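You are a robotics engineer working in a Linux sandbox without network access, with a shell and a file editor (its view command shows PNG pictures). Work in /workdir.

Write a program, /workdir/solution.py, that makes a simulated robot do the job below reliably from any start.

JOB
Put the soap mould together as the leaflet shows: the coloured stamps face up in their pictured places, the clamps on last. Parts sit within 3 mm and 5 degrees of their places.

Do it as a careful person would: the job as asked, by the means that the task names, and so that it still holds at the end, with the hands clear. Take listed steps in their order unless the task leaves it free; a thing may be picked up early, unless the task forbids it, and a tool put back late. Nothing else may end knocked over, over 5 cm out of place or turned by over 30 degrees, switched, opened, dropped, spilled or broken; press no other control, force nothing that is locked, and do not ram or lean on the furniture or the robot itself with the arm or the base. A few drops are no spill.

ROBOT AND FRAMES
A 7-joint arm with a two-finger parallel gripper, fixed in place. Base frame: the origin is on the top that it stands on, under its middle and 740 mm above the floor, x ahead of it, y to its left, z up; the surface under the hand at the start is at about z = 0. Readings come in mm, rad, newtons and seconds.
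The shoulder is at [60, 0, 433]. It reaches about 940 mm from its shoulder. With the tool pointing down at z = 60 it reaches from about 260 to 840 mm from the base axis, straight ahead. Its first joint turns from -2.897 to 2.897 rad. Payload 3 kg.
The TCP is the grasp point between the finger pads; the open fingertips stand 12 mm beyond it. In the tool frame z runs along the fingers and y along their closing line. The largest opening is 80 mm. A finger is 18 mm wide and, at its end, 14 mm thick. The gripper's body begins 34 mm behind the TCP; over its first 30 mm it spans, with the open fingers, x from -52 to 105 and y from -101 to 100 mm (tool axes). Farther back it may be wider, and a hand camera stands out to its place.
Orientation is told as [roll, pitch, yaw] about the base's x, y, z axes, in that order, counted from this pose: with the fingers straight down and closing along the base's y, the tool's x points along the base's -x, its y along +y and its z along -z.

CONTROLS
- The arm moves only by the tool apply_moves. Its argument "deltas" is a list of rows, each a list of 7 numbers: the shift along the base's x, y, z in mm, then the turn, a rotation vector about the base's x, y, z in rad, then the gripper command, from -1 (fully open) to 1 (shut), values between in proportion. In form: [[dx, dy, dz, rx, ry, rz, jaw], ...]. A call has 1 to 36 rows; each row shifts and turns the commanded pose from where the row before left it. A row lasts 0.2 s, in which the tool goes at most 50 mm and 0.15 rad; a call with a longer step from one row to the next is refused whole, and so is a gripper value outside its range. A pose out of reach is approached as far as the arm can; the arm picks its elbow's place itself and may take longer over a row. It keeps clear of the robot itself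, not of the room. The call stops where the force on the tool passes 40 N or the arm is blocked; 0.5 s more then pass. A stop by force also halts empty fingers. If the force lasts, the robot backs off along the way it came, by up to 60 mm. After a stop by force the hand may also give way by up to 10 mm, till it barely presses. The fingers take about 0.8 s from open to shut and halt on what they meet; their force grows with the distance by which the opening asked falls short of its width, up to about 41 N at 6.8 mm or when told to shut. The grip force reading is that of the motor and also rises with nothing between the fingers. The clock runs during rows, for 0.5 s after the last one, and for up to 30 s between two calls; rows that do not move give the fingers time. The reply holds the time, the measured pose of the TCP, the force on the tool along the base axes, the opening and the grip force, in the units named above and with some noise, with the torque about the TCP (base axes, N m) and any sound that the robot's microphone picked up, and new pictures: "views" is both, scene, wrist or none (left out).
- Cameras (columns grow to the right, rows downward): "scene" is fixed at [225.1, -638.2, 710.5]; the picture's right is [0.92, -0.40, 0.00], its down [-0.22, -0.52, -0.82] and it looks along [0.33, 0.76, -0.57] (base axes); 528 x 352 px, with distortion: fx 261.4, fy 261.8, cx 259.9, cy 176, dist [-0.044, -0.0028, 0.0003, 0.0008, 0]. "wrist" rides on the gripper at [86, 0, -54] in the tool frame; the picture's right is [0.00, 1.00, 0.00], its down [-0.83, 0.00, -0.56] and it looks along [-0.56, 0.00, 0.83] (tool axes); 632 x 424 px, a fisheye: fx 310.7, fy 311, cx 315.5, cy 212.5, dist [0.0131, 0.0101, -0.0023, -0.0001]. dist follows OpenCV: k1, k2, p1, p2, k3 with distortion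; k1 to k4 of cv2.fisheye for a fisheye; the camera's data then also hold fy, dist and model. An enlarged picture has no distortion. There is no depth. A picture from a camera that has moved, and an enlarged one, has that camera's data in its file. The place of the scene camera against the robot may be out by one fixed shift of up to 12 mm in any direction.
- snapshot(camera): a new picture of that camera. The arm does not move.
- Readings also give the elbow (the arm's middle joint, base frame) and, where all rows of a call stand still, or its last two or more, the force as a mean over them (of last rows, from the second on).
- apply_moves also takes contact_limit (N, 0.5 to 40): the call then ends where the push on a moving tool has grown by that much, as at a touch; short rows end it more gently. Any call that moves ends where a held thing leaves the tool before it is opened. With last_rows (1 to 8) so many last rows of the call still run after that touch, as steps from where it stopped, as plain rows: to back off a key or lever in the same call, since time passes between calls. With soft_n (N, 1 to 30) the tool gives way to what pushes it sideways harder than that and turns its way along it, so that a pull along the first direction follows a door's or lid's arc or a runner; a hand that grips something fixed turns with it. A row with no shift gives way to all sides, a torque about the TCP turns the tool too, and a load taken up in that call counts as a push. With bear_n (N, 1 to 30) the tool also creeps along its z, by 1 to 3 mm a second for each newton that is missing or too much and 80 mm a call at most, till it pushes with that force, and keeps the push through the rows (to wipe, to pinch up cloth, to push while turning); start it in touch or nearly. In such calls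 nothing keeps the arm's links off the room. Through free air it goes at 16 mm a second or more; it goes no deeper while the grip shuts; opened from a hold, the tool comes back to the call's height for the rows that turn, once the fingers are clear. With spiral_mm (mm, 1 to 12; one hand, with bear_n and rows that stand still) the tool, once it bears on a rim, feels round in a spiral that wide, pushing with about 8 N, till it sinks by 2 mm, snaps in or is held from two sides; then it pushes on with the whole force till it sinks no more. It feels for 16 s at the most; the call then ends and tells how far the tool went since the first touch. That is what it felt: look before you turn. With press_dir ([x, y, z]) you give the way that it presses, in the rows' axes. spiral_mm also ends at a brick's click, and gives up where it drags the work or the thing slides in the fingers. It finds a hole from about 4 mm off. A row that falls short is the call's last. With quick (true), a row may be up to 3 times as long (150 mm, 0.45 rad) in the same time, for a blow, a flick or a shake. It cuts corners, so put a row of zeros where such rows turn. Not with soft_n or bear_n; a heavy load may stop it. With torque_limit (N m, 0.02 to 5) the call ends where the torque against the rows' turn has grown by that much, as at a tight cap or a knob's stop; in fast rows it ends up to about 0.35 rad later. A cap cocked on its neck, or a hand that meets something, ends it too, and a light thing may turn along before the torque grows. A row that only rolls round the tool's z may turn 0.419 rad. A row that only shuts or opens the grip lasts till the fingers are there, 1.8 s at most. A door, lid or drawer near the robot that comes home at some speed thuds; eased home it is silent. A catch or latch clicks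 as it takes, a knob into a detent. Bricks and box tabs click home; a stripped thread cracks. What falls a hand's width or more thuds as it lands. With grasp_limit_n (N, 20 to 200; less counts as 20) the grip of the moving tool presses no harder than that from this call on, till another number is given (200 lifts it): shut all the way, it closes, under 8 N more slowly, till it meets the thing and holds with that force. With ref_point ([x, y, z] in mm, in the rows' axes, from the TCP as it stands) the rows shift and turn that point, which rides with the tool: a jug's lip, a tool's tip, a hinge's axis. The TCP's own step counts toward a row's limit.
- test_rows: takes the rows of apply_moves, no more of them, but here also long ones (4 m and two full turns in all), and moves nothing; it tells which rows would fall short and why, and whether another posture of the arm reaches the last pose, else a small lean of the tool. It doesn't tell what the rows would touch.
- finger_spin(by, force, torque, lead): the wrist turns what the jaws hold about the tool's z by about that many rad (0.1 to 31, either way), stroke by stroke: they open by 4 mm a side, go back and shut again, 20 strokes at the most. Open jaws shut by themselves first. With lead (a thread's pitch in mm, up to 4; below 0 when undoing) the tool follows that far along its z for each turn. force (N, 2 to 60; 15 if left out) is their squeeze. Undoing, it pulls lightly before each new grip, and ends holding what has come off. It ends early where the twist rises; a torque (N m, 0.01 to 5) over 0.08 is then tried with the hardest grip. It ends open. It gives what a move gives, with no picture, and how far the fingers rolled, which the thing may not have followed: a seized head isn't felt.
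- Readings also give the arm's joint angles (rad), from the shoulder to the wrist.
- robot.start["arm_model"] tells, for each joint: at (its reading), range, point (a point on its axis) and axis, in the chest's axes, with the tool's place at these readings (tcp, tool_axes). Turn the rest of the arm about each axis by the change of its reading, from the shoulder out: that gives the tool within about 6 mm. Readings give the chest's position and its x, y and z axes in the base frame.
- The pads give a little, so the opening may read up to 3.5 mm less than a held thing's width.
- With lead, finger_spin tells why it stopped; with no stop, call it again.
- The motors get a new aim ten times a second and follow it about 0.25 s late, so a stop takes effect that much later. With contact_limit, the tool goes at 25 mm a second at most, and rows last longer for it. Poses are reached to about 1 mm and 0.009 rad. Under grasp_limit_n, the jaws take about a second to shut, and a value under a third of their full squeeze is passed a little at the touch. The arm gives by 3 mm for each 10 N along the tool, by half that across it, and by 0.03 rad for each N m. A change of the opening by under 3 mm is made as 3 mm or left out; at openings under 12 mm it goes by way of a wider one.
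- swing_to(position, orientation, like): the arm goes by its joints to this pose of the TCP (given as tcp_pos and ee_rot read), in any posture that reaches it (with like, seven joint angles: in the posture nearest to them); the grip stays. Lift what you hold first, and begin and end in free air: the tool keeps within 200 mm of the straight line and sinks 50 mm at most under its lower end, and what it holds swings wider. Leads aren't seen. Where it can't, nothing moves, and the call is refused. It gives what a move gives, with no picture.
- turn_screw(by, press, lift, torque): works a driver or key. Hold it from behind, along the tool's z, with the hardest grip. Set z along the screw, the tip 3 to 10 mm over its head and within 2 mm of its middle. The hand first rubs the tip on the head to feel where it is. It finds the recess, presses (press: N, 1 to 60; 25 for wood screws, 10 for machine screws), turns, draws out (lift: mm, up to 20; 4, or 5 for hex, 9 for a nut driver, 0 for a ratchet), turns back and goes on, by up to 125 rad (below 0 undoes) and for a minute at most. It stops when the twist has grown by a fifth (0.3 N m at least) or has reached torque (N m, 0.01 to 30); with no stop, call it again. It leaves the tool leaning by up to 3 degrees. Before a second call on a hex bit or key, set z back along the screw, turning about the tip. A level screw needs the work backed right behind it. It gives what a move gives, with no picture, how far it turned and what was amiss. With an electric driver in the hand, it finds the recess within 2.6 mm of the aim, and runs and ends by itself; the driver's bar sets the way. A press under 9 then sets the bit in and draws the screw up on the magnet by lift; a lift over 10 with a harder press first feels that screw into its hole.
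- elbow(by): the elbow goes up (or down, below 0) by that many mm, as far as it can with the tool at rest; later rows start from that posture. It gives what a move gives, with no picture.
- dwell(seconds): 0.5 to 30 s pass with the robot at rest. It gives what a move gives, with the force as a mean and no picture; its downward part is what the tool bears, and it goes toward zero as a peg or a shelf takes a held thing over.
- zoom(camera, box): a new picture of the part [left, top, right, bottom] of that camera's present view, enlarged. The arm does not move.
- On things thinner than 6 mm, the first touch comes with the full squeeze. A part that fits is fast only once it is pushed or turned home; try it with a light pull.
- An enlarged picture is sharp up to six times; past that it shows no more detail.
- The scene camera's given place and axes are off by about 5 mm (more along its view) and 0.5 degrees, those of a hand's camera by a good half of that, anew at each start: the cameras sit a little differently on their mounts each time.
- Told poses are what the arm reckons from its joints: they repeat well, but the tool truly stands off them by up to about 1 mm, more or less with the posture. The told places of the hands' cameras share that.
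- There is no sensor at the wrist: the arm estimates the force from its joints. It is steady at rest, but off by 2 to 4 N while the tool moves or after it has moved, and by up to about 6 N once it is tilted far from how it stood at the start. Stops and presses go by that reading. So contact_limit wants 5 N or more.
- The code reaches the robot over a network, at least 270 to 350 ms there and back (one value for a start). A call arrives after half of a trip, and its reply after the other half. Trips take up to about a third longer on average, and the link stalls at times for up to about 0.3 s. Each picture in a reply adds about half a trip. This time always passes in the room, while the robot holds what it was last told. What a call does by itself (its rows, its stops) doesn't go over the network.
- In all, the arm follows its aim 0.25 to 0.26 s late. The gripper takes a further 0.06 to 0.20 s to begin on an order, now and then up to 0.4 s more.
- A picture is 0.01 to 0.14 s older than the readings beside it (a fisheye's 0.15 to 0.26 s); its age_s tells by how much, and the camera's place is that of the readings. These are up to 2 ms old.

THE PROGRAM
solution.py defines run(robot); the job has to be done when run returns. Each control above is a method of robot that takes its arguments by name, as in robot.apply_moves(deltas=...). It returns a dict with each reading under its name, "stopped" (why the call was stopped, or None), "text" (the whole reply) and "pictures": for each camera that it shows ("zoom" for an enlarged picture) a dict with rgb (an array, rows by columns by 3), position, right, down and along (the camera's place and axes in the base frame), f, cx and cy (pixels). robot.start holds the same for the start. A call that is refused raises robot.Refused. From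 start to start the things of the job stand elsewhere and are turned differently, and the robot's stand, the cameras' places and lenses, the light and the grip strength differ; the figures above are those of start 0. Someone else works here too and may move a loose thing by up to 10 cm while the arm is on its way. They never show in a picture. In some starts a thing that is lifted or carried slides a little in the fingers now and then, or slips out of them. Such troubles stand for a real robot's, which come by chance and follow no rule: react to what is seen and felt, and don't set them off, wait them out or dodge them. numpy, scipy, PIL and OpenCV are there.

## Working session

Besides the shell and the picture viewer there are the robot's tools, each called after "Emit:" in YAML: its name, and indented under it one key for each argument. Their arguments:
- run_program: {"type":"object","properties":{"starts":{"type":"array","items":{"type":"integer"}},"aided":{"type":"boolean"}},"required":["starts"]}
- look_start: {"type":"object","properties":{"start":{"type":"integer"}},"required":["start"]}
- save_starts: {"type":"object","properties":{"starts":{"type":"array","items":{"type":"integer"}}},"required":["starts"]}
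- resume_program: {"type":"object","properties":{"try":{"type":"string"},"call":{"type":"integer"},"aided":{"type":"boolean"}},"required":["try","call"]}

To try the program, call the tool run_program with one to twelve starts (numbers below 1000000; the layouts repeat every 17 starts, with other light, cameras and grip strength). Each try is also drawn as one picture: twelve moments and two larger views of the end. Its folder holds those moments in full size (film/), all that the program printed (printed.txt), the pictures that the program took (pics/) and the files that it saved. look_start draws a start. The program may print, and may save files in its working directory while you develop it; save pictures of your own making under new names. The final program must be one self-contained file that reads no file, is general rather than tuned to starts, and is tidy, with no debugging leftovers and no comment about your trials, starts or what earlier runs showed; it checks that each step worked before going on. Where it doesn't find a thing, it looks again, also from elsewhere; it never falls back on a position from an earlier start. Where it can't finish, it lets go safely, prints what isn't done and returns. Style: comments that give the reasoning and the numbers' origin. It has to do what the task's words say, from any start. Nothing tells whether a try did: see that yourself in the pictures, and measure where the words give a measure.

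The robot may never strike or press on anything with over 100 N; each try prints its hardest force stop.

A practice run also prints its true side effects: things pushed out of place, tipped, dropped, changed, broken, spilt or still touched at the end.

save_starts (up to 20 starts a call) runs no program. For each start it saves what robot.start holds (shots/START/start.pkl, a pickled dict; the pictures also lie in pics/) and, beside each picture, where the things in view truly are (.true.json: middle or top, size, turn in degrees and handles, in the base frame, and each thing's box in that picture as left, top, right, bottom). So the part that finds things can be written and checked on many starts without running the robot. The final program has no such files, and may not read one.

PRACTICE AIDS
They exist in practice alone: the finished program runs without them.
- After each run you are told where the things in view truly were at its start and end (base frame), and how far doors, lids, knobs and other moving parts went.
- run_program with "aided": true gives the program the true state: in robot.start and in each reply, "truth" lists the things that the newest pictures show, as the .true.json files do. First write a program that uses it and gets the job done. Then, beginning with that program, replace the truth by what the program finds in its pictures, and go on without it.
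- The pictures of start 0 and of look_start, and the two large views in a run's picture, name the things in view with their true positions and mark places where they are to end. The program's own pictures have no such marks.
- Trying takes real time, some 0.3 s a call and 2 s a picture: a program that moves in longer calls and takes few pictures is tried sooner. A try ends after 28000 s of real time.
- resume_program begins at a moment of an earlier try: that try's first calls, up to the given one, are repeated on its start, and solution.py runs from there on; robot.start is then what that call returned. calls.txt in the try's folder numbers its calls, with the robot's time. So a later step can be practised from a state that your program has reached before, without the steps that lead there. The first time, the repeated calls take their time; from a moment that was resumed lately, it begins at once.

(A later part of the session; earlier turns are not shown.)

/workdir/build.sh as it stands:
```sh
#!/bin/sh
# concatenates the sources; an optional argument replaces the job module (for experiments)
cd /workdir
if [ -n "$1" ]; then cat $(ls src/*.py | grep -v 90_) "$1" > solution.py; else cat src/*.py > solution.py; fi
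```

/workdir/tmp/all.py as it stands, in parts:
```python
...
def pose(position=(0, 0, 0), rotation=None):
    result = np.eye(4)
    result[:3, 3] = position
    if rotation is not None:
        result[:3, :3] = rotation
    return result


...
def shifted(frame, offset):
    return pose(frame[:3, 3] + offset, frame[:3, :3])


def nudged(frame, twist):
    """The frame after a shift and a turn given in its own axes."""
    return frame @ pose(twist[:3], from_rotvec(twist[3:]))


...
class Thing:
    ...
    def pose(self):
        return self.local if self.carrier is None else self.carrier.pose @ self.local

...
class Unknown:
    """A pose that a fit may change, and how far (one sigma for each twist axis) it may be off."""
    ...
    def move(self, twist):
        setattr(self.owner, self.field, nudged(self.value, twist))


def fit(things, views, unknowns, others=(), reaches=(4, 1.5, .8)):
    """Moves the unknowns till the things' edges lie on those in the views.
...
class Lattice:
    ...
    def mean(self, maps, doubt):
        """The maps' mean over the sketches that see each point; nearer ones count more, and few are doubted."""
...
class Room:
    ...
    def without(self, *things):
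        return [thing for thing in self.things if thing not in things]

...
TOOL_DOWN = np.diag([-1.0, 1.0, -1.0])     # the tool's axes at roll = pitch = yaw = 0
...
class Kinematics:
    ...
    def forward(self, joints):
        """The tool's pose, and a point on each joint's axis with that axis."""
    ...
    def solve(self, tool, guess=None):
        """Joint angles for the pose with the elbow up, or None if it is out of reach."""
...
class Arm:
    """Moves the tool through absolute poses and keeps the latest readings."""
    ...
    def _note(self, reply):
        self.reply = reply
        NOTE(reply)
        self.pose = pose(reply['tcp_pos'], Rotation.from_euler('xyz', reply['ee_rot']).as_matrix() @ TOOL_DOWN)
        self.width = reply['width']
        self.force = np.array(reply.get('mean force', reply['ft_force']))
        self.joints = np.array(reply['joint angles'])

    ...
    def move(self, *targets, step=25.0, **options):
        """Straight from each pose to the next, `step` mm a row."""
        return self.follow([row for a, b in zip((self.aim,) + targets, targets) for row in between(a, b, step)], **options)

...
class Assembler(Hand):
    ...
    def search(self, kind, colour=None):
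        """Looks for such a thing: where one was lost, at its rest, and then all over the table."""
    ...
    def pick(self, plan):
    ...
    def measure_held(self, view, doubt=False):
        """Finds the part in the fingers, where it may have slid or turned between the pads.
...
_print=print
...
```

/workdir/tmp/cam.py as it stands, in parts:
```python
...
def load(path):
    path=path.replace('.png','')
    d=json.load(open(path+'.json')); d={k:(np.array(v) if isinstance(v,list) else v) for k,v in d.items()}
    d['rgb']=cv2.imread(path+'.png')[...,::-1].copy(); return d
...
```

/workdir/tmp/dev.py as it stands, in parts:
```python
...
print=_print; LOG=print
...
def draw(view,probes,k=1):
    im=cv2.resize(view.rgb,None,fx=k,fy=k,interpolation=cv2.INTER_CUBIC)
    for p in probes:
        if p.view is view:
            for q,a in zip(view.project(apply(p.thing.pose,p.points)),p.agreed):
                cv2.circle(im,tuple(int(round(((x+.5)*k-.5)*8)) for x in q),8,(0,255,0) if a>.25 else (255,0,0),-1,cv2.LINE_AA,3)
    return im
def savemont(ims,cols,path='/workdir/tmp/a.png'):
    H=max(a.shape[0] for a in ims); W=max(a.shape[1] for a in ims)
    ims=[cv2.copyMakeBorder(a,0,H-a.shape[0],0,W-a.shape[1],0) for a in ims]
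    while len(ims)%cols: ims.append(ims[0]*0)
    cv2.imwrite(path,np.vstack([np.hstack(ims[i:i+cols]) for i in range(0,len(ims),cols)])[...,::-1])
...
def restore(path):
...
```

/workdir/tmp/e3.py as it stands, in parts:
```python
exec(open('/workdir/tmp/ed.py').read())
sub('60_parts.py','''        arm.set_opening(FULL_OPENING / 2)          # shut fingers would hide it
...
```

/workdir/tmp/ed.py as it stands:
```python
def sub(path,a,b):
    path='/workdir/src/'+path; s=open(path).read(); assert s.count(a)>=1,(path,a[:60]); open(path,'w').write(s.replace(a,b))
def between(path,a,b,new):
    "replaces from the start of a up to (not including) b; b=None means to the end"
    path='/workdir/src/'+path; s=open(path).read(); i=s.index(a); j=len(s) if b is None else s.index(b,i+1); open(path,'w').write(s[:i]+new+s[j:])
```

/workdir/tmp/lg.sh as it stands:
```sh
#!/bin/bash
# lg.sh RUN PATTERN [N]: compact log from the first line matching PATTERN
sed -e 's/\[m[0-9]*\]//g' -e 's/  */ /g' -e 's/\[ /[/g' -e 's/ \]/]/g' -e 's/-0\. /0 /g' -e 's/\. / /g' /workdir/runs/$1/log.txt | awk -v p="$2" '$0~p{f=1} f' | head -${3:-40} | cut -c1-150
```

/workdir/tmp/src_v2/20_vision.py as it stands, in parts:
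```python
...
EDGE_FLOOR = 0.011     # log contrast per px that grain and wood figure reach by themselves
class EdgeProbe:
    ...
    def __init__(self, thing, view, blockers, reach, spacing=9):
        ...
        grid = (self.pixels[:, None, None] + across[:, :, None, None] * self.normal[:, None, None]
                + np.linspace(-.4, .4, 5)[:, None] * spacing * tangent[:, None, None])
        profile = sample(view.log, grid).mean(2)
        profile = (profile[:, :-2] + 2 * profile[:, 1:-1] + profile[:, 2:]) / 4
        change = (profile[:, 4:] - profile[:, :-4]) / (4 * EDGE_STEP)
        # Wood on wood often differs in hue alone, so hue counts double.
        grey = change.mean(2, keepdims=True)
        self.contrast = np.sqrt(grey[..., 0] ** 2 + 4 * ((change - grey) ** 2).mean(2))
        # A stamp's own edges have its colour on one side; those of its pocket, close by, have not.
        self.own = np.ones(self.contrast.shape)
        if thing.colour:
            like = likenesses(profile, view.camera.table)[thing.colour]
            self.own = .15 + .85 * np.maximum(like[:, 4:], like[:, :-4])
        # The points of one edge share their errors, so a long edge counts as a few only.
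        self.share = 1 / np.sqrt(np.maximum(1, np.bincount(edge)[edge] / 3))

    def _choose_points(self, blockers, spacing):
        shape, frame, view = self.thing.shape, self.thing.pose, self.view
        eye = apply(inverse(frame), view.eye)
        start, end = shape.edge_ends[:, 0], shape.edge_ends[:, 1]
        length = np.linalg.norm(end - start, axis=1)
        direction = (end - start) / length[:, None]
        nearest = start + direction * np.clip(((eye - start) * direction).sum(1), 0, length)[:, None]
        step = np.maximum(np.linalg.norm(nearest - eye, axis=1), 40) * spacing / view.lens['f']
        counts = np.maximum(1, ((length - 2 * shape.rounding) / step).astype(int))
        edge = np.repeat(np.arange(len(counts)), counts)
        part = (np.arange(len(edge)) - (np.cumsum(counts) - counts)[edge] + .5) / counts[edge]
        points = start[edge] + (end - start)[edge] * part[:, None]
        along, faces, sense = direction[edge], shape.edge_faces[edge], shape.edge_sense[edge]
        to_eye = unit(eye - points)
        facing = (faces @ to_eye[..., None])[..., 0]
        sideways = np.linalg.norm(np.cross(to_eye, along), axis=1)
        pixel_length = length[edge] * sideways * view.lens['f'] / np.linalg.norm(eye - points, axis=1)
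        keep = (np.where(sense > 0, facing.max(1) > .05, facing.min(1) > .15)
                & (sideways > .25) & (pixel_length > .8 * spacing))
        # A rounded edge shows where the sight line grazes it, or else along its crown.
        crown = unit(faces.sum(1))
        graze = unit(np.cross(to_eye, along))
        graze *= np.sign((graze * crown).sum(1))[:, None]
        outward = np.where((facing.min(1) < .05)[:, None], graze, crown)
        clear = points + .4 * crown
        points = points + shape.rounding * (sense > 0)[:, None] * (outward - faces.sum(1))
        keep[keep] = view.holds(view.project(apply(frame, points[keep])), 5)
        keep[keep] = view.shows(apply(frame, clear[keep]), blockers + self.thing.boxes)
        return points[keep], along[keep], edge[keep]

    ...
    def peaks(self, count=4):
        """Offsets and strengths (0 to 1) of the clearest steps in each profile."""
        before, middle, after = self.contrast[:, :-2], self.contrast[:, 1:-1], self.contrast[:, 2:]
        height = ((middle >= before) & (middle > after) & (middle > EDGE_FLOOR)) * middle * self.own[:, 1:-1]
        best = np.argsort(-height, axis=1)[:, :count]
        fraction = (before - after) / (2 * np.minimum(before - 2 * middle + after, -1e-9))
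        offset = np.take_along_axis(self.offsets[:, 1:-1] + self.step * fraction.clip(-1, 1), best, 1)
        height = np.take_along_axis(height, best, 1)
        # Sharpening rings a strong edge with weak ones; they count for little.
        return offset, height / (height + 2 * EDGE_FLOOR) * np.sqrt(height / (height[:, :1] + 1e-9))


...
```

```bash
cd /workdir; tmp/lg.sh 024_start113 '^long div' 45 | grep 'true-est' | cut -c1-60 | head -14 | paste - - ; sed -n '354,380p' runs/024_start109/log.txt | sed -e 's/  */ /g' | cut -c1-140 | head -20; awk '$2>965 && $2<1010' runs/024_start109/calls.txt | tr '\n' ';'; cat tmp/job0.py | head -20; ls tmp/*.py
```

```text
 true-est [0.3 -0.2 -1.4] tilt 0 est 0.2	 true-est [4.1 -0.4 -2.8] tilt 0 est 3.2
 true-est [3.8 -0.4 -2.3] tilt 3 est 0.4	 true-est [5.7 -0.3 -0.3] tilt 16 est 6.3
 true-est [5.5 -0.5 0.1] tilt 10 est 0.7	 true-est [6.2 -1.1 2.] tilt 17 est 1.3
 true-est [8.7 -0.4 -2.] tilt 15 est 6.6	 true-est [10.8 -1.2 2.1] tilt 17 est 1.0
 true-est [7.6 0.2 1.4] tilt 16 est 4.0	 true-est [7 -1.1 4.6] tilt 17 est 1.0
 true-est [7.7 -0.4 4.] tilt 15 est 0.2	 true-est [6.7 -0.7 4.6] tilt 17 est 0.8
 refused [-0.5 0.4 0.8 2.4 2.4 -0.3 -3. ] [-1. 0.3 0. 2.6 0. 0.1 -0. ] [417. 80.3 175.4] [ 292.2 -403.1 175. ]
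 refused [-0.5 0.4 0.8 2.4 2.4 -0.3 -3. ] [-0.6 -0.4 0. 2.6 0.1 0.6 -0.5] [417. 80.3 175.4] [ 464.6 -241.6 420. ]
 refused [-0.5 0.4 0.8 2.4 2.4 -0.3 -3. ] [-1. -0.3 0. 2.5 0. 0.8 -0. ] [417. 80.3 175.4] [ 292.2 -403.1 420. ]
 refused [-0.5 0.4 0.8 2.4 2.4 -0.3 -3. ] [ 0.2 -0.5 0. 2.7 0.1 0.9 -0.7] [417. 80.3 175.4] [450.2 87.8 420. ]
 refused [-0.5 0.4 0.8 2.4 2.4 -0.3 -3. ] [ 0.2 -0.5 0. 2.7 0.1 0.9 -0.7] [417. 80.3 175.4] [450.2 87.8 420. ]
 refused [-1. 0.2 1.3 2.4 2.9 -0.6 -3.4] [-1. 0.3 0. 2.6 0. 0.1 -0. ] [416.5 80.1 287.2] [ 292.2 -403.1 175. ]
 refused [-1. 0.2 1.3 2.4 2.9 -0.6 -3.4] [-0.6 -0.3 -0. 2.6 -0. 0.4 -0.4] [416.5 80.1 287.2] [ 459.8 -285.5 420. ]
 refused [-1. 0.2 1.3 2.4 2.9 -0.6 -3.4] [-1. -0.3 0. 2.5 0. 0.8 -0. ] [416.5 80.1 287.2] [ 292.2 -403.1 420. ]
 refused [-1. 0.2 1.3 2.4 2.9 -0.6 -3.4] [ 0.2 -0.5 0. 2.7 0.1 0.9 -0.7] [416.5 80.1 287.2] [450.3 87.7 420. ]
 refused [-1. 0.2 1.3 2.4 2.9 -0.6 -3.4] [ 0.2 -0.5 0. 2.7 0.1 0.9 -0.7] [416.5 80.1 287.2] [450.3 87.7 420. ]
!! long divider: no clear way
 refused [-1.1 0.2 1.4 2.4 2.9 -0.6 -3.5] [-1.1 0.3 0.1 2.5 0.4 0.4 -2. ] [415.9 79.7 293.8] [ 292.9 -403.1 175. ]
 refused [-1.1 0.2 1.4 2.4 2.9 -0.6 -3.5] [-0.6 -0.3 0. 2.6 0.4 0.4 -1.5] [415.9 79.7 293.8] [ 487. -264.1 420. ]
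 refused [-1.1 0.2 1.4 2.4 2.9 -0.6 -3.5] [-1.1 -0.2 0. 2.4 0.2 1. -1.8] [415.9 79.7 293.8] [ 292.9 -403.1 420. ]
 refused [-1.1 0.2 1.4 2.4 2.9 -0.6 -3.5] [ 0.2 -0.5 0. 2.7 0.1 0.8 -0.7] [415.9 79.7 293.8] [450.3 87.4 420. ]
 refused [-1.1 0.2 1.4 2.4 2.9 -0.6 -3.5] [ 0.2 -0.5 0. 2.7 0.1 0.8 -0.7] [415.9 79.7 293.8] [450.3 87.4 420. ]
 refused [-1.2 0.2 1.5 2.4 2.9 -0.6 -3.4] [-1.1 0.3 0.1 2.5 0.4 0.4 -2. ] [424.6 81.4 302.7] [ 292.9 -403.1 175. ]
 refused [-1.2 0.2 1.5 2.4 2.9 -0.6 -3.4] [-0.6 -0.3 0. 2.6 0.4 0.3 -1.5] [424.6 81.4 302.7] [ 492.8 -264.5 420. ]
 refused [-1.2 0.2 1.5 2.4 2.9 -0.6 -3.4] [-1.1 -0.2 0. 2.4 0.2 1. -1.8] [424.6 81.4 302.7] [ 292.9 -403.1 420. ]
 refused [-1.2 0.2 1.5 2.4 2.9 -0.6 -3.4] [ 0.2 -0.5 0. 2.7 0.1 0.8 -0.7] [424.6 81.4 302.7] [450.4 87.2 420. ]
516 966.0 s apply_moves;517 969.6 s apply_moves;518 969.9 s snapshot;519 971.9 s apply_moves;520 973.6 s apply_moves;521 973.9 s snapshot;522 976.9 s apply_moves;523 980.4 s apply_moves;524 980.7 s snapshot;525 983.5 s apply_moves;526 985.1 s apply_moves;527 986.4 s apply_moves;528 990.3 s apply_moves;529 993.1 s apply_moves;530 996.1 s apply_moves;531 999.4 s apply_moves;532 1002.2 s apply_moves;533 1004.9 s apply_moves;534 1007.8 s apply_moves;def run(robot):
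    w,base=aided_start(robot,layout_of(robot)); a=w.arm; out=[]
    for part in w.room.all('stamp'):
        try: v=w.look_at(apply(part.pose,corners_of(part.shape,20)),210)
        except Trouble as e: print(part.name,e); continue
        s=w.sight(part,[v]); z=w.enlarge(v,apply(part.pose,corners_of(part.shape))); s2=w.sight(part,[z],(2,1))
        g=np.stack(np.meshgrid(np.arange(-18,18,.25)+.125,28-np.arange(0,56,.25)-.125),-1)
        P=apply(part.pose,np.dstack([g[...,1],-g[...,0],0*g[...,0]+5.5]))
        out.append((part.colour,sample(z.rgb,z.project(P))))
        print(part.colour,f'{s:.2f} {s2:.2f} d {np.linalg.norm(v.eye-part.pose[:3,3]):.0f}',z.project(part.pose[:3,3]),v.project(part.pose[:3,3]))
    pickle.dump(out,open('motifs.pkl','wb'))
tmp/aid.py
tmp/all.py
tmp/cam.py
tmp/det.py
tmp/dev.py
tmp/dr.py
tmp/e1.py
tmp/e2.py
tmp/e3.py
tmp/ed.py
tmp/g1.py
tmp/j1.py
tmp/job.py
tmp/job0.py
tmp/lf.py
tmp/lib0.py
tmp/list.py
tmp/mont.py
tmp/mos.py
tmp/pl.py
tmp/sd.py
tmp/sv.py
tmp/t1.py
tmp/t2.py
tmp/t3.py
tmp/t4.py
tmp/t5.py
tmp/t6.py
tmp/t7.py
tmp/t8.py
tmp/top.py
tmp/truths.py
```

```bash
cd /workdir && cat > tmp/job.py <<'EOF'
def run(robot):
    import pickle
    st=pickle.load(open('/workdir/runs/024_start109/d107.pkl','rb'))['start']
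    robot.start={**st,**robot.start}
    a=Arm(robot); a.opening=0
    P=lambda *x:_print(*x)
    P(a.joints,a.pose[:3,3])
    def sw(T,like,tag):
        ang=Rotation.from_matrix(T[:3,:3]@TOOL_DOWN).as_euler('xyz')
        try:
            r=robot.swing_to(position=T[:3,3].tolist(),orientation=ang.tolist(),**({} if like is None else dict(like=list(map(float,like)))))
            a._note(r); a.aim=T; P(tag,'ok',a.joints,a.pose[:3,3]); return True
        except robot.Refused as e: P(tag,'REFUSED',None if like is None else np.array(like),str(e)[:250]); return False
    T=a.pose.copy()
    up=shifted(T,[0,0,80])
    for tag,X in (('same',T),('up',up)):
        if sw(X,a.model.solve(X),tag): return
    a.move(up); P('moved',a.joints)
    if sw(up,a.model.solve(up),'same2'): return
    j=a.joints.copy(); g=a.model.solve(up)
    for f in (.25,.5,.75,1):
        q=j+f*(g-j); sw(a.model.forward(q)[0],q,f'part{f}')
EOF
./build.sh tmp/job.py
```

```text
(no output)
```

Emit:
resume_program:
  try: "024_start109"
  call: 527

```text
start 109: the program ran to its end; ended at 997 s after 8 calls; force stops 1, the hardest at 40 N; side effects: mould spine is still touched; picture: runs/025_start109/film.png
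truly, at the start (base frame, mm): pink soap stamp middle [479.0, -84.0, 6.0], turned -18.0 degrees; orange soap stamp middle [212.0, -21.0, 6.0], turned -129.0 degrees; yellow soap stamp middle [68.0, -163.0, 6.0], turned -56.0 degrees; green soap stamp middle [230.0, -346.0, 6.0], turned -6.0 degrees; purple soap stamp middle [558.0, -51.0, 6.0], turned 59.0 degrees; blue soap stamp middle [181.0, -71.0, 6.0], turned -134.0 degrees; dark mould clamp middle [440.0, 329.0, 14.0], turned 57.0 degrees; dark mould clamp middle [654.0, 281.0, 20.0], turned -150.0 degrees; long divider middle [678.0, 239.0, 29.0], turned -150.0 degrees; mould side middle [702.0, 198.0, 33.0], turned -150.0 degrees; mould side middle [725.0, 156.0, 33.0], turned 30.0 degrees; short divider middle [307.0, -169.0, 29.0], turned -132.0 degrees; short divider middle [338.0, -197.0, 29.0], turned -132.0 degrees; mould end middle [369.0, -226.0, 29.0], turned -132.0 degrees; mould end middle [481.0, -351.0, 23.0], turned -14.0 degrees; leaflet middle [710.0, -152.0, 133.0], turned -136.0 degrees
truly, at the end (base frame, mm): pink soap stamp middle [483.0, 92.0, 26.0], turned 45.0 degrees; orange soap stamp middle [443.0, 53.0, 26.0], turned -135.0 degrees; yellow soap stamp middle [403.0, 13.0, 26.0], turned -135.0 degrees; green soap stamp middle [429.0, 146.0, 26.0], turned -135.0 degrees; purple soap stamp middle [390.0, 106.0, 26.0], turned -135.0 degrees; blue soap stamp middle [350.0, 67.0, 26.0], turned 45.0 degrees; dark mould clamp middle [440.0, 329.0, 14.0], turned 57.0 degrees; dark mould clamp middle [654.0, 281.0, 20.0], turned -150.0 degrees; long divider middle [423.0, 87.0, 239.0], turned -135.0 degrees; mould side middle [473.0, 23.0, 43.0], turned 45.0 degrees; mould side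 middle [360.0, 137.0, 43.0], turned -135.0 degrees; short divider middle [307.0, -169.0, 29.0], turned -132.0 degrees; short divider middle [338.0, -197.0, 29.0], turned -132.0 degrees; mould end middle [354.0, 17.0, 47.0], turned -45.0 degrees; mould end middle [479.0, 142.0, 47.0], turned 135.0 degrees; soap mould base middle [414.0, 82.0, 12.0], turned -135.0 degrees
[-0.5  0.4  0.8  2.4  2.4 -0.3 -3. ] [417.   80.5 175.4]
same REFUSED [ 0.2  0.1  0.2  2.8  0.9  0.1 -1.3] it found no way there; nothing moved
up REFUSED [ 0.2 -0.2  0.   2.9  0.3  0.3 -0.8] it found no way there; nothing moved
moved [-1.   0.4  1.3  2.4  2.6 -0.5 -3.2]
same2 REFUSED [ 0.2 -0.2  0.   2.9  0.3  0.3 -0.8] it found no way there; nothing moved
part0.25 ok [-0.7  0.2  1.   2.5  2.  -0.3 -2.6] [467.1  22.5 233.5]
part0.5 ok [-0.3  0.1  0.6  2.6  1.5 -0.1 -2. ] [499.1  24.8 248.8]
part0.75 ok [-0.1 -0.1  0.3  2.8  0.9  0.1 -1.4] [480.4  56.6 260.7]
part1 ok [ 0.2 -0.2  0.   2.9  0.3  0.3 -0.8] [417.2  80.8 255.1]
```

```bash
cd /workdir
cat > tmp/mkset.py <<'EOF'
# collects (dump, true centre, true tilt) for held/near dumps of aided runs -> tmp/set.pkl
import re
exec(open('/workdir/tmp/dev.py').read())
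num=lambda s:np.array([float(x) for x in s.split()])
out=[]
for f in sorted(glob.glob('/workdir/runs/02[1-9]_*/log.txt'))+sorted(glob.glob('/workdir/runs/0[3-9]*/log.txt')):
    L=open(f).read().split('\n'); run=f.split('/')[-2]; seq=None
    for i,l in enumerate(L):
        if ' width ' in l: seq=[]; out.append(seq)
        m=re.search(r'\[d(\d+)\]  held [\d.]+ \[(.*?)\]',l)
        if not m or seq is None: continue
        tw=num(m[2]); j=i+1
        m2=re.search(r'held again [\d.]+ \[(.*?)\]',L[j])
        if m2: tw=num(m2[1]); j+=1
        m3=re.search(r'true-est \[(.*?)\] tilt ([\d.]+)',L[j])
        if not m3: continue
        p=f'/workdir/runs/{run}/d{m[1]}.pkl'
        s=pickle.load(open(p,'rb')); k,c,T,_=[t for t in s['things'] if t[3]=='arm'][0]
        E=nudged(T,tw/[1,1,1,57.3,57.3,57.3]); d=num(m3[1])
        if abs(d).max()<30: seq.append((p,k,E[:3,3]+E[:3,:3]@d,float(m3[2]),d))
out=[s for s in out if s]; pickle.dump(out,open('/workdir/tmp/set.pkl','wb'))
import collections
print(collections.Counter(s[0][1] for s in out),collections.Counter(x[1] for s in out for x in s))
EOF
python3 tmp/mkset.py
```

```text
Counter({'stamp': 124, 'side': 32, 'end': 29, 'long divider': 10, 'clamp': 8, 'short divider': 6}) Counter({'stamp': 328, 'end': 152, 'side': 113, 'long divider': 90, 'clamp': 20, 'short divider': 18})
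```

```bash
cd /workdir && cat > tmp/ev.py <<'EOF'
# ev.py kind.. : chains measure_held over the recorded sequences; V=1 lists gross errors
exec(open('/workdir/tmp/dev.py').read())
LOG=lambda *a:None
if os.environ.get('X'): exec(os.environ['X'])
S=pickle.load(open('/workdir/tmp/set.pkl','rb')); V=int(os.environ.get('V',0)); MAXN=int(os.environ.get('N',8)); EV=int(os.environ.get('EV',1))
for kind in sys.argv[1:]:
    kind=kind.replace('_',' '); E=[]; t0=time.time(); first=[]; pick=[]
    for seq in [s for s in S if s[0][1]==kind][::EV]:
        local=None
        for n,(p,k,c,tilt,d0) in enumerate(seq[:MAXN]):
            a,vs=restore(p)
            if local is None: pick.append(np.r_[(c-a.held.pose[:3,3])@a.held.pose[:3,:3]]); taken=a.held.local
            else: a.held.local=local
            a.taken=taken
            s=a.measure_held(vs[0]); local=a.held.local; T=a.held.pose
            e=np.r_[(c-T[:3,3])@T[:3,:3],tilt-np.degrees(np.arccos(min(1,abs(T[2,2])))),s]; E.append(e)
            if n==0: first.append(e)
            if V and (V>1 or abs(e[[0,1]]).max()>2 or abs(e[2:4]).max()>3): print('  ',p[14:-4],n,e,'tilt',tilt)
    E=np.array(E); g=(abs(E[:,:2]).max(1)>2)|(abs(E[:,2:4]).max(1)>3); pick=np.array(pick); q=abs(pick).max(1)<2.5
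    print(f'{kind}: n {len(E)} gross {g.sum()} mean {E[~g].mean(0)} sd {E[~g].std(0)} | pick ok {q.sum()}/{len(q)} sd {np.sqrt((pick[q]**2).mean(0))} {time.time()-t0:.0f}s',flush=True)
EOF
(python3 tmp/ev.py long_divider short_divider clamp & EV=2 python3 tmp/ev.py end side stamp; wait)
```

```text
end: n 51 gross 3 mean [ 0.07  0.13  0.11 -0.33  0.81] sd [0.45 0.56 0.73 0.4  0.06] | pick ok 15/15 sd [0.75 0.49 0.55] 5s
side: n 47 gross 0 mean [-0.09  0.12 -0.59 -0.14  0.81] sd [0.65 0.61 0.41 0.37 0.05] | pick ok 16/16 sd [0.83 0.47 0.62] 5s
long divider: n 50 gross 37 mean [-0.46  0.05 -0.87  0.03  0.81] sd [0.88 0.47 0.55 0.79 0.06] | pick ok 7/10 sd [0.64 0.57 0.8 ] 14s
short divider: n 18 gross 5 mean [ 0.09  0.12 -1.92 -0.34  0.87] sd [0.73 0.61 0.62 0.41 0.03] | pick ok 6/6 sd [0.52 0.25 0.7 ] 0s
clamp: n 20 gross 3 mean [-0.08 -0.13  0.43  0.22  0.79] sd [0.51 0.68 0.73 0.59 0.03] | pick ok 6/8 sd [0.84 0.49 0.88] 1s
stamp: n 148 gross 2 mean [-0.29 -0.1   0.24 -0.31  0.82] sd [0.83 0.6  0.5  0.57 0.06] | pick ok 61/62 sd [0.95 0.61 0.56] 9s
```

```bash
cd /workdir && cat > tmp/e4.py <<'EOF'
exec(open('/workdir/tmp/ed.py').read())
sub('20_vision.py','''        pixel_length = length[edge] * sideways * view.lens['f'] / np.linalg.norm(eye - points, axis=1)
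        keep = (np.where(sense > 0, facing.max(1) > .05, facing.min(1) > .15)
                & (sideways > .25) & (pixel_length > .8 * spacing))
''','''        pixel_length = length[edge] * sideways * view.lens['f'] / np.linalg.norm(eye - points, axis=1)
        # Where an edge runs away from the eye, its points are thinned to an even spacing in the picture.
        strides = np.cumsum(np.minimum(pixel_length / counts[edge] / spacing * 1.3, 1))
        keep = (np.where(sense > 0, facing.max(1) > .05, facing.min(1) > .15) & (np.diff(np.floor(strides + .5), prepend=0) > 0)
                & (sideways > .25) & (pixel_length > .8 * spacing))
''')
EOF
python3 tmp/e4.py; (python3 tmp/ev.py long_divider short_divider clamp & EV=2 python3 tmp/ev.py end side stamp; wait)
cat > tmp/e5.py <<'EOF'
exec(open('/workdir/tmp/ed.py').read())
sub('20_vision.py','''        # A stamp's own edges''','''        # On the logarithms a blurred step would seem to lie towards its dark side.
        self.steepness = self.contrast * np.exp(profile.mean(2))[:, 2:-2]
        # A stamp's own edges''')
sub('20_vision.py','''        before, middle, after = self.contrast[:, :-2], self.contrast[:, 1:-1], self.contrast[:, 2:]
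        height = ((middle >= before) & (middle > after) & (middle > EDGE_FLOOR)) * middle * self.own[:, 1:-1]
''','''        before, middle, after = self.steepness[:, :-2], self.steepness[:, 1:-1], self.steepness[:, 2:]
        height = (self.contrast * (self.contrast > EDGE_FLOOR) * self.own)[:, 1:-1] * (middle >= before) * (middle > after)
''')
EOF
python3 tmp/e5.py; echo; (python3 tmp/ev.py long_divider short_divider clamp & EV=2 python3 tmp/ev.py end side stamp; wait)
```

```text
end: n 51 gross 3 mean [ 0.05  0.16  0.13 -0.3   0.81] sd [0.47 0.59 0.69 0.34 0.06] | pick ok 15/15 sd [0.75 0.49 0.55] 4s
side: n 47 gross 1 mean [-0.09  0.13 -0.68 -0.15  0.81] sd [0.68 0.62 0.49 0.39 0.05] | pick ok 16/16 sd [0.83 0.47 0.62] 2s
long divider: n 50 gross 37 mean [-0.23 -0.09 -0.86 -0.02  0.82] sd [0.98 0.43 0.53 0.72 0.05] | pick ok 7/10 sd [0.64 0.57 0.8 ] 10s
short divider: n 18 gross 5 mean [ 0.13  0.08 -2.08 -0.28  0.88] sd [0.69 0.59 0.56 0.38 0.02] | pick ok 6/6 sd [0.52 0.25 0.7 ] 0s
clamp: n 20 gross 1 mean [-0.18 -0.13  0.17  0.22  0.81] sd [0.59 0.56 0.47 0.65 0.04] | pick ok 6/8 sd [0.84 0.49 0.88] 0s
stamp: n 148 gross 2 mean [-0.28 -0.1   0.2  -0.3   0.83] sd [0.82 0.59 0.5  0.56 0.05] | pick ok 61/62 sd [0.95 0.61 0.56] 8s

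end: n 51 gross 3 mean [ 0.06  0.12  0.07 -0.27  0.82] sd [0.61 0.57 0.57 0.3  0.05] | pick ok 15/15 sd [0.75 0.49 0.55] 3s
side: n 47 gross 0 mean [-0.04  0.09 -0.48 -0.17  0.83] sd [0.7  0.61 0.36 0.33 0.04] | pick ok 16/16 sd [0.83 0.47 0.62] 2s
long divider: n 50 gross 25 mean [-0.17  0.16 -0.36  0.08  0.81] sd [0.81 0.43 0.89 1.11 0.06] | pick ok 7/10 sd [0.64 0.57 0.8 ] 12s
short divider: n 18 gross 0 mean [-0.03 -0.05  0.18 -0.29  0.88] sd [0.69 0.61 0.67 0.25 0.03] | pick ok 6/6 sd [0.52 0.25 0.7 ] 0s
clamp: n 20 gross 2 mean [-0.23 -0.1  -0.05  0.4   0.8 ] sd [0.55 0.58 0.99 0.54 0.03] | pick ok 6/8 sd [0.84 0.49 0.88] 1s
stamp: n 148 gross 3 mean [-0.33 -0.1   0.18 -0.26  0.83] sd [0.77 0.6  0.44 0.55 0.05] | pick ok 61/62 sd [0.95 0.61 0.56] 9s
```

```bash
cd /workdir && V=1 python3 tmp/ev.py long_divider end clamp stamp | sed 's/  */ /g'
```

```text
 024_start105/d129 6 [-1.16 0.58 3. 4.85 0.74] tilt 7.0
 024_start113/d87 0 [ 3.43 -0.43 -2.51 -2.63 0.74] tilt 0.0
 024_start113/d88 1 [ 3.71 -0.56 -2.32 2.44 0.79] tilt 3.0
 024_start113/d89 2 [ 7.03 -0.35 -0.36 6.42 0.78] tilt 16.0
 024_start113/d90 3 [ 6.2 -0.57 0.62 7.68 0.89] tilt 10.0
 024_start113/d91 4 [ 7.48 -1.14 3. 12.85 0.76] tilt 17.0
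 024_start113/d92 5 [ 7.75 -0.69 2.87 12. 0.82] tilt 15.0
 024_start113/d93 6 [ 5.05 -0.81 0.63 0.64 0.72] tilt 17.0
 024_start113/d94 7 [ 2.94 0.53 -1.48 3.5 0.81] tilt 16.0
 024_start113/d109 1 [-2.73 0.53 -2.34 2.64 0.75] tilt 3.0
 024_start113/d110 2 [-4.59 -0.38 -2.31 2.79 0.82] tilt 16.0
 024_start113/d111 3 [-4.98 0.72 -1.03 4.77 0.88] tilt 12.0
 024_start113/d112 4 [-4.6 -0.01 1.55 8.67 0.8 ] tilt 17.0
 024_start113/d113 5 [-4.67 0.3 2.65 8.73 0.87] tilt 15.0
 024_start113/d114 6 [-5.9 0.84 2.32 9.41 0.8 ] tilt 16.0
 024_start113/d115 7 [-5.98 0.48 1.6 9.92 0.86] tilt 16.0
 024_start113/d129 0 [-0.87 -0.07 -7.34 -0.54 0.7 ] tilt 0.0
 024_start113/d130 1 [-0.37 -0. -6.49 0.99 0.72] tilt 1.0
 024_start113/d131 2 [-1.52 0.02 -6.06 -0.59 0.75] tilt 0.0
 024_start113/d132 3 [-0.89 -0.43 -6.58 -1.04 0.73] tilt 1.0
 024_start113/d133 4 [-5.38 -0.23 -4.64 3.09 0.73] tilt 17.0
 024_start113/d134 5 [-4.19 -0.12 -4.2 -2.08 0.76] tilt 0.0
 024_start113/d135 6 [-4.51 -0.42 -4.18 2.93 0.73] tilt 4.0
 024_start113/d136 7 [ 1.1 0.15 -4.57 -4.56 0.8 ] tilt 5.0
 024_start113/d151 0 [-2.43 1.18 -1.8 8.24 0.73] tilt 90.0
long divider: n 50 gross 25 mean [-0.17 0.16 -0.36 0.08 0.81] sd [0.81 0.43 0.89 1.11 0.06] | pick ok 7/10 sd [0.64 0.57 0.8 ] 12s
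 024_start105/d112 0 [ 0.38 -1.12 0.36 179.78 0.8 ] tilt 180.0
 024_start105/d115 0 [ 0.18 0.37 0.49 178.33 0.83] tilt 179.0
 024_start105/d116 1 [ 0.04 0.81 0.6 179.76 0.81] tilt 180.0
 024_start105/d117 2 [ 1.16 -0.01 0.48 179.6 0.84] tilt 180.0
end: n 102 gross 4 mean [ 0.04 -0.14 0.04 -0.2 0.81] sd [0.6 0.62 0.55 0.35 0.04] | pick ok 27/29 sd [0.67 0.52 0.64] 5s
 023_start102/d109 0 [ 2.6 0.24 0.01 -0.31 0.9 ] tilt 0.0
 023_start104/d98 0 [ 0.07 0.75 3.86 -2.43 0.75] tilt 0.0
clamp: n 20 gross 2 mean [-0.23 -0.1 -0.05 0.4 0.8 ] sd [0.55 0.58 0.99 0.54 0.03] | pick ok 6/8 sd [0.84 0.49 0.88] 1s
 022_start91/d13 3 [-2.17 0.76 6.78 13.48 0.7 ] tilt 18.0
 022_start91/d14 4 [ -0.95 -0.04 6.47 -13.38 0.78] tilt 0.0
 022_start94/d7 0 [-2.13 0.45 1.35 -0.53 0.81] tilt 0.0
 024_start105/d72 1 [ 9.63 0.64 0.78 -0.48 0.47] tilt 1.0
 024_start105/d73 2 [8.95 1.06 1.19 0.96 0.04] tilt 1.0
 024_start105/d74 3 [ 8.6 1.03 1.99 -0.23 0.09] tilt 0.0
 024_start105/d75 4 [-5.95 1.04 1.35 -3.58 0.08] tilt 0.0
 024_start105/d76 5 [ -9.92 1.11 -14.04 -23.13 0.14] tilt 4.0
stamp: n 312 gross 8 mean [-0.34 -0.19 0.13 -0.3 0.83] sd [0.72 0.66 0.45 0.53 0.05] | pick ok 121/124 sd [0.93 0.71 0.64] 19s
```

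```bash
cd /workdir; cat > tmp/sh.py <<'EOF'
# sh.py RUN d.. : held part, crop of the middle strip; left raw, right with the fit (green agreed / red not)
exec(open('/workdir/tmp/dev.py').read())
ims=[]; k=2.2
for d in sys.argv[2:]:
    a,vs=restore(f'runs/{sys.argv[1]}/d{d}'); v=vs[0]; a.taken=a.held.local
    if os.environ.get('FIT','1')=='1': a.measure_held(v)
    pr=fit([a.held],[v],[Unknown(a.held,'local',np.zeros(6))],a.room.without(a.held),(2,))
    for p in ([],pr): ims.append(draw(v,p,k)[:,int(270*k):int(370*k)])
savemont(ims,len(ims))
EOF
python3 tmp/sh.py 024_start113 87 91 129
```

```text
  held 0.70 [-0.75 -0.4   0.66 -0.16  1.63  0.6 ]
  held again 0.74 [ 0.63 -0.37  0.64 -0.09  2.56  0.66]
  held 0.70 [ 2.05  0.29 -2.23 -0.03 -1.82  0.36]
  held again 0.79 [ 0.44  0.23 -1.74 -0.06 -4.81  0.14]
  held 0.63 [ 1.71  0.22  2.23 -0.01 -2.23  0.25]
  held again 0.70 [ 0.48  0.38  6.55 -0.29  0.77  0.08]
```

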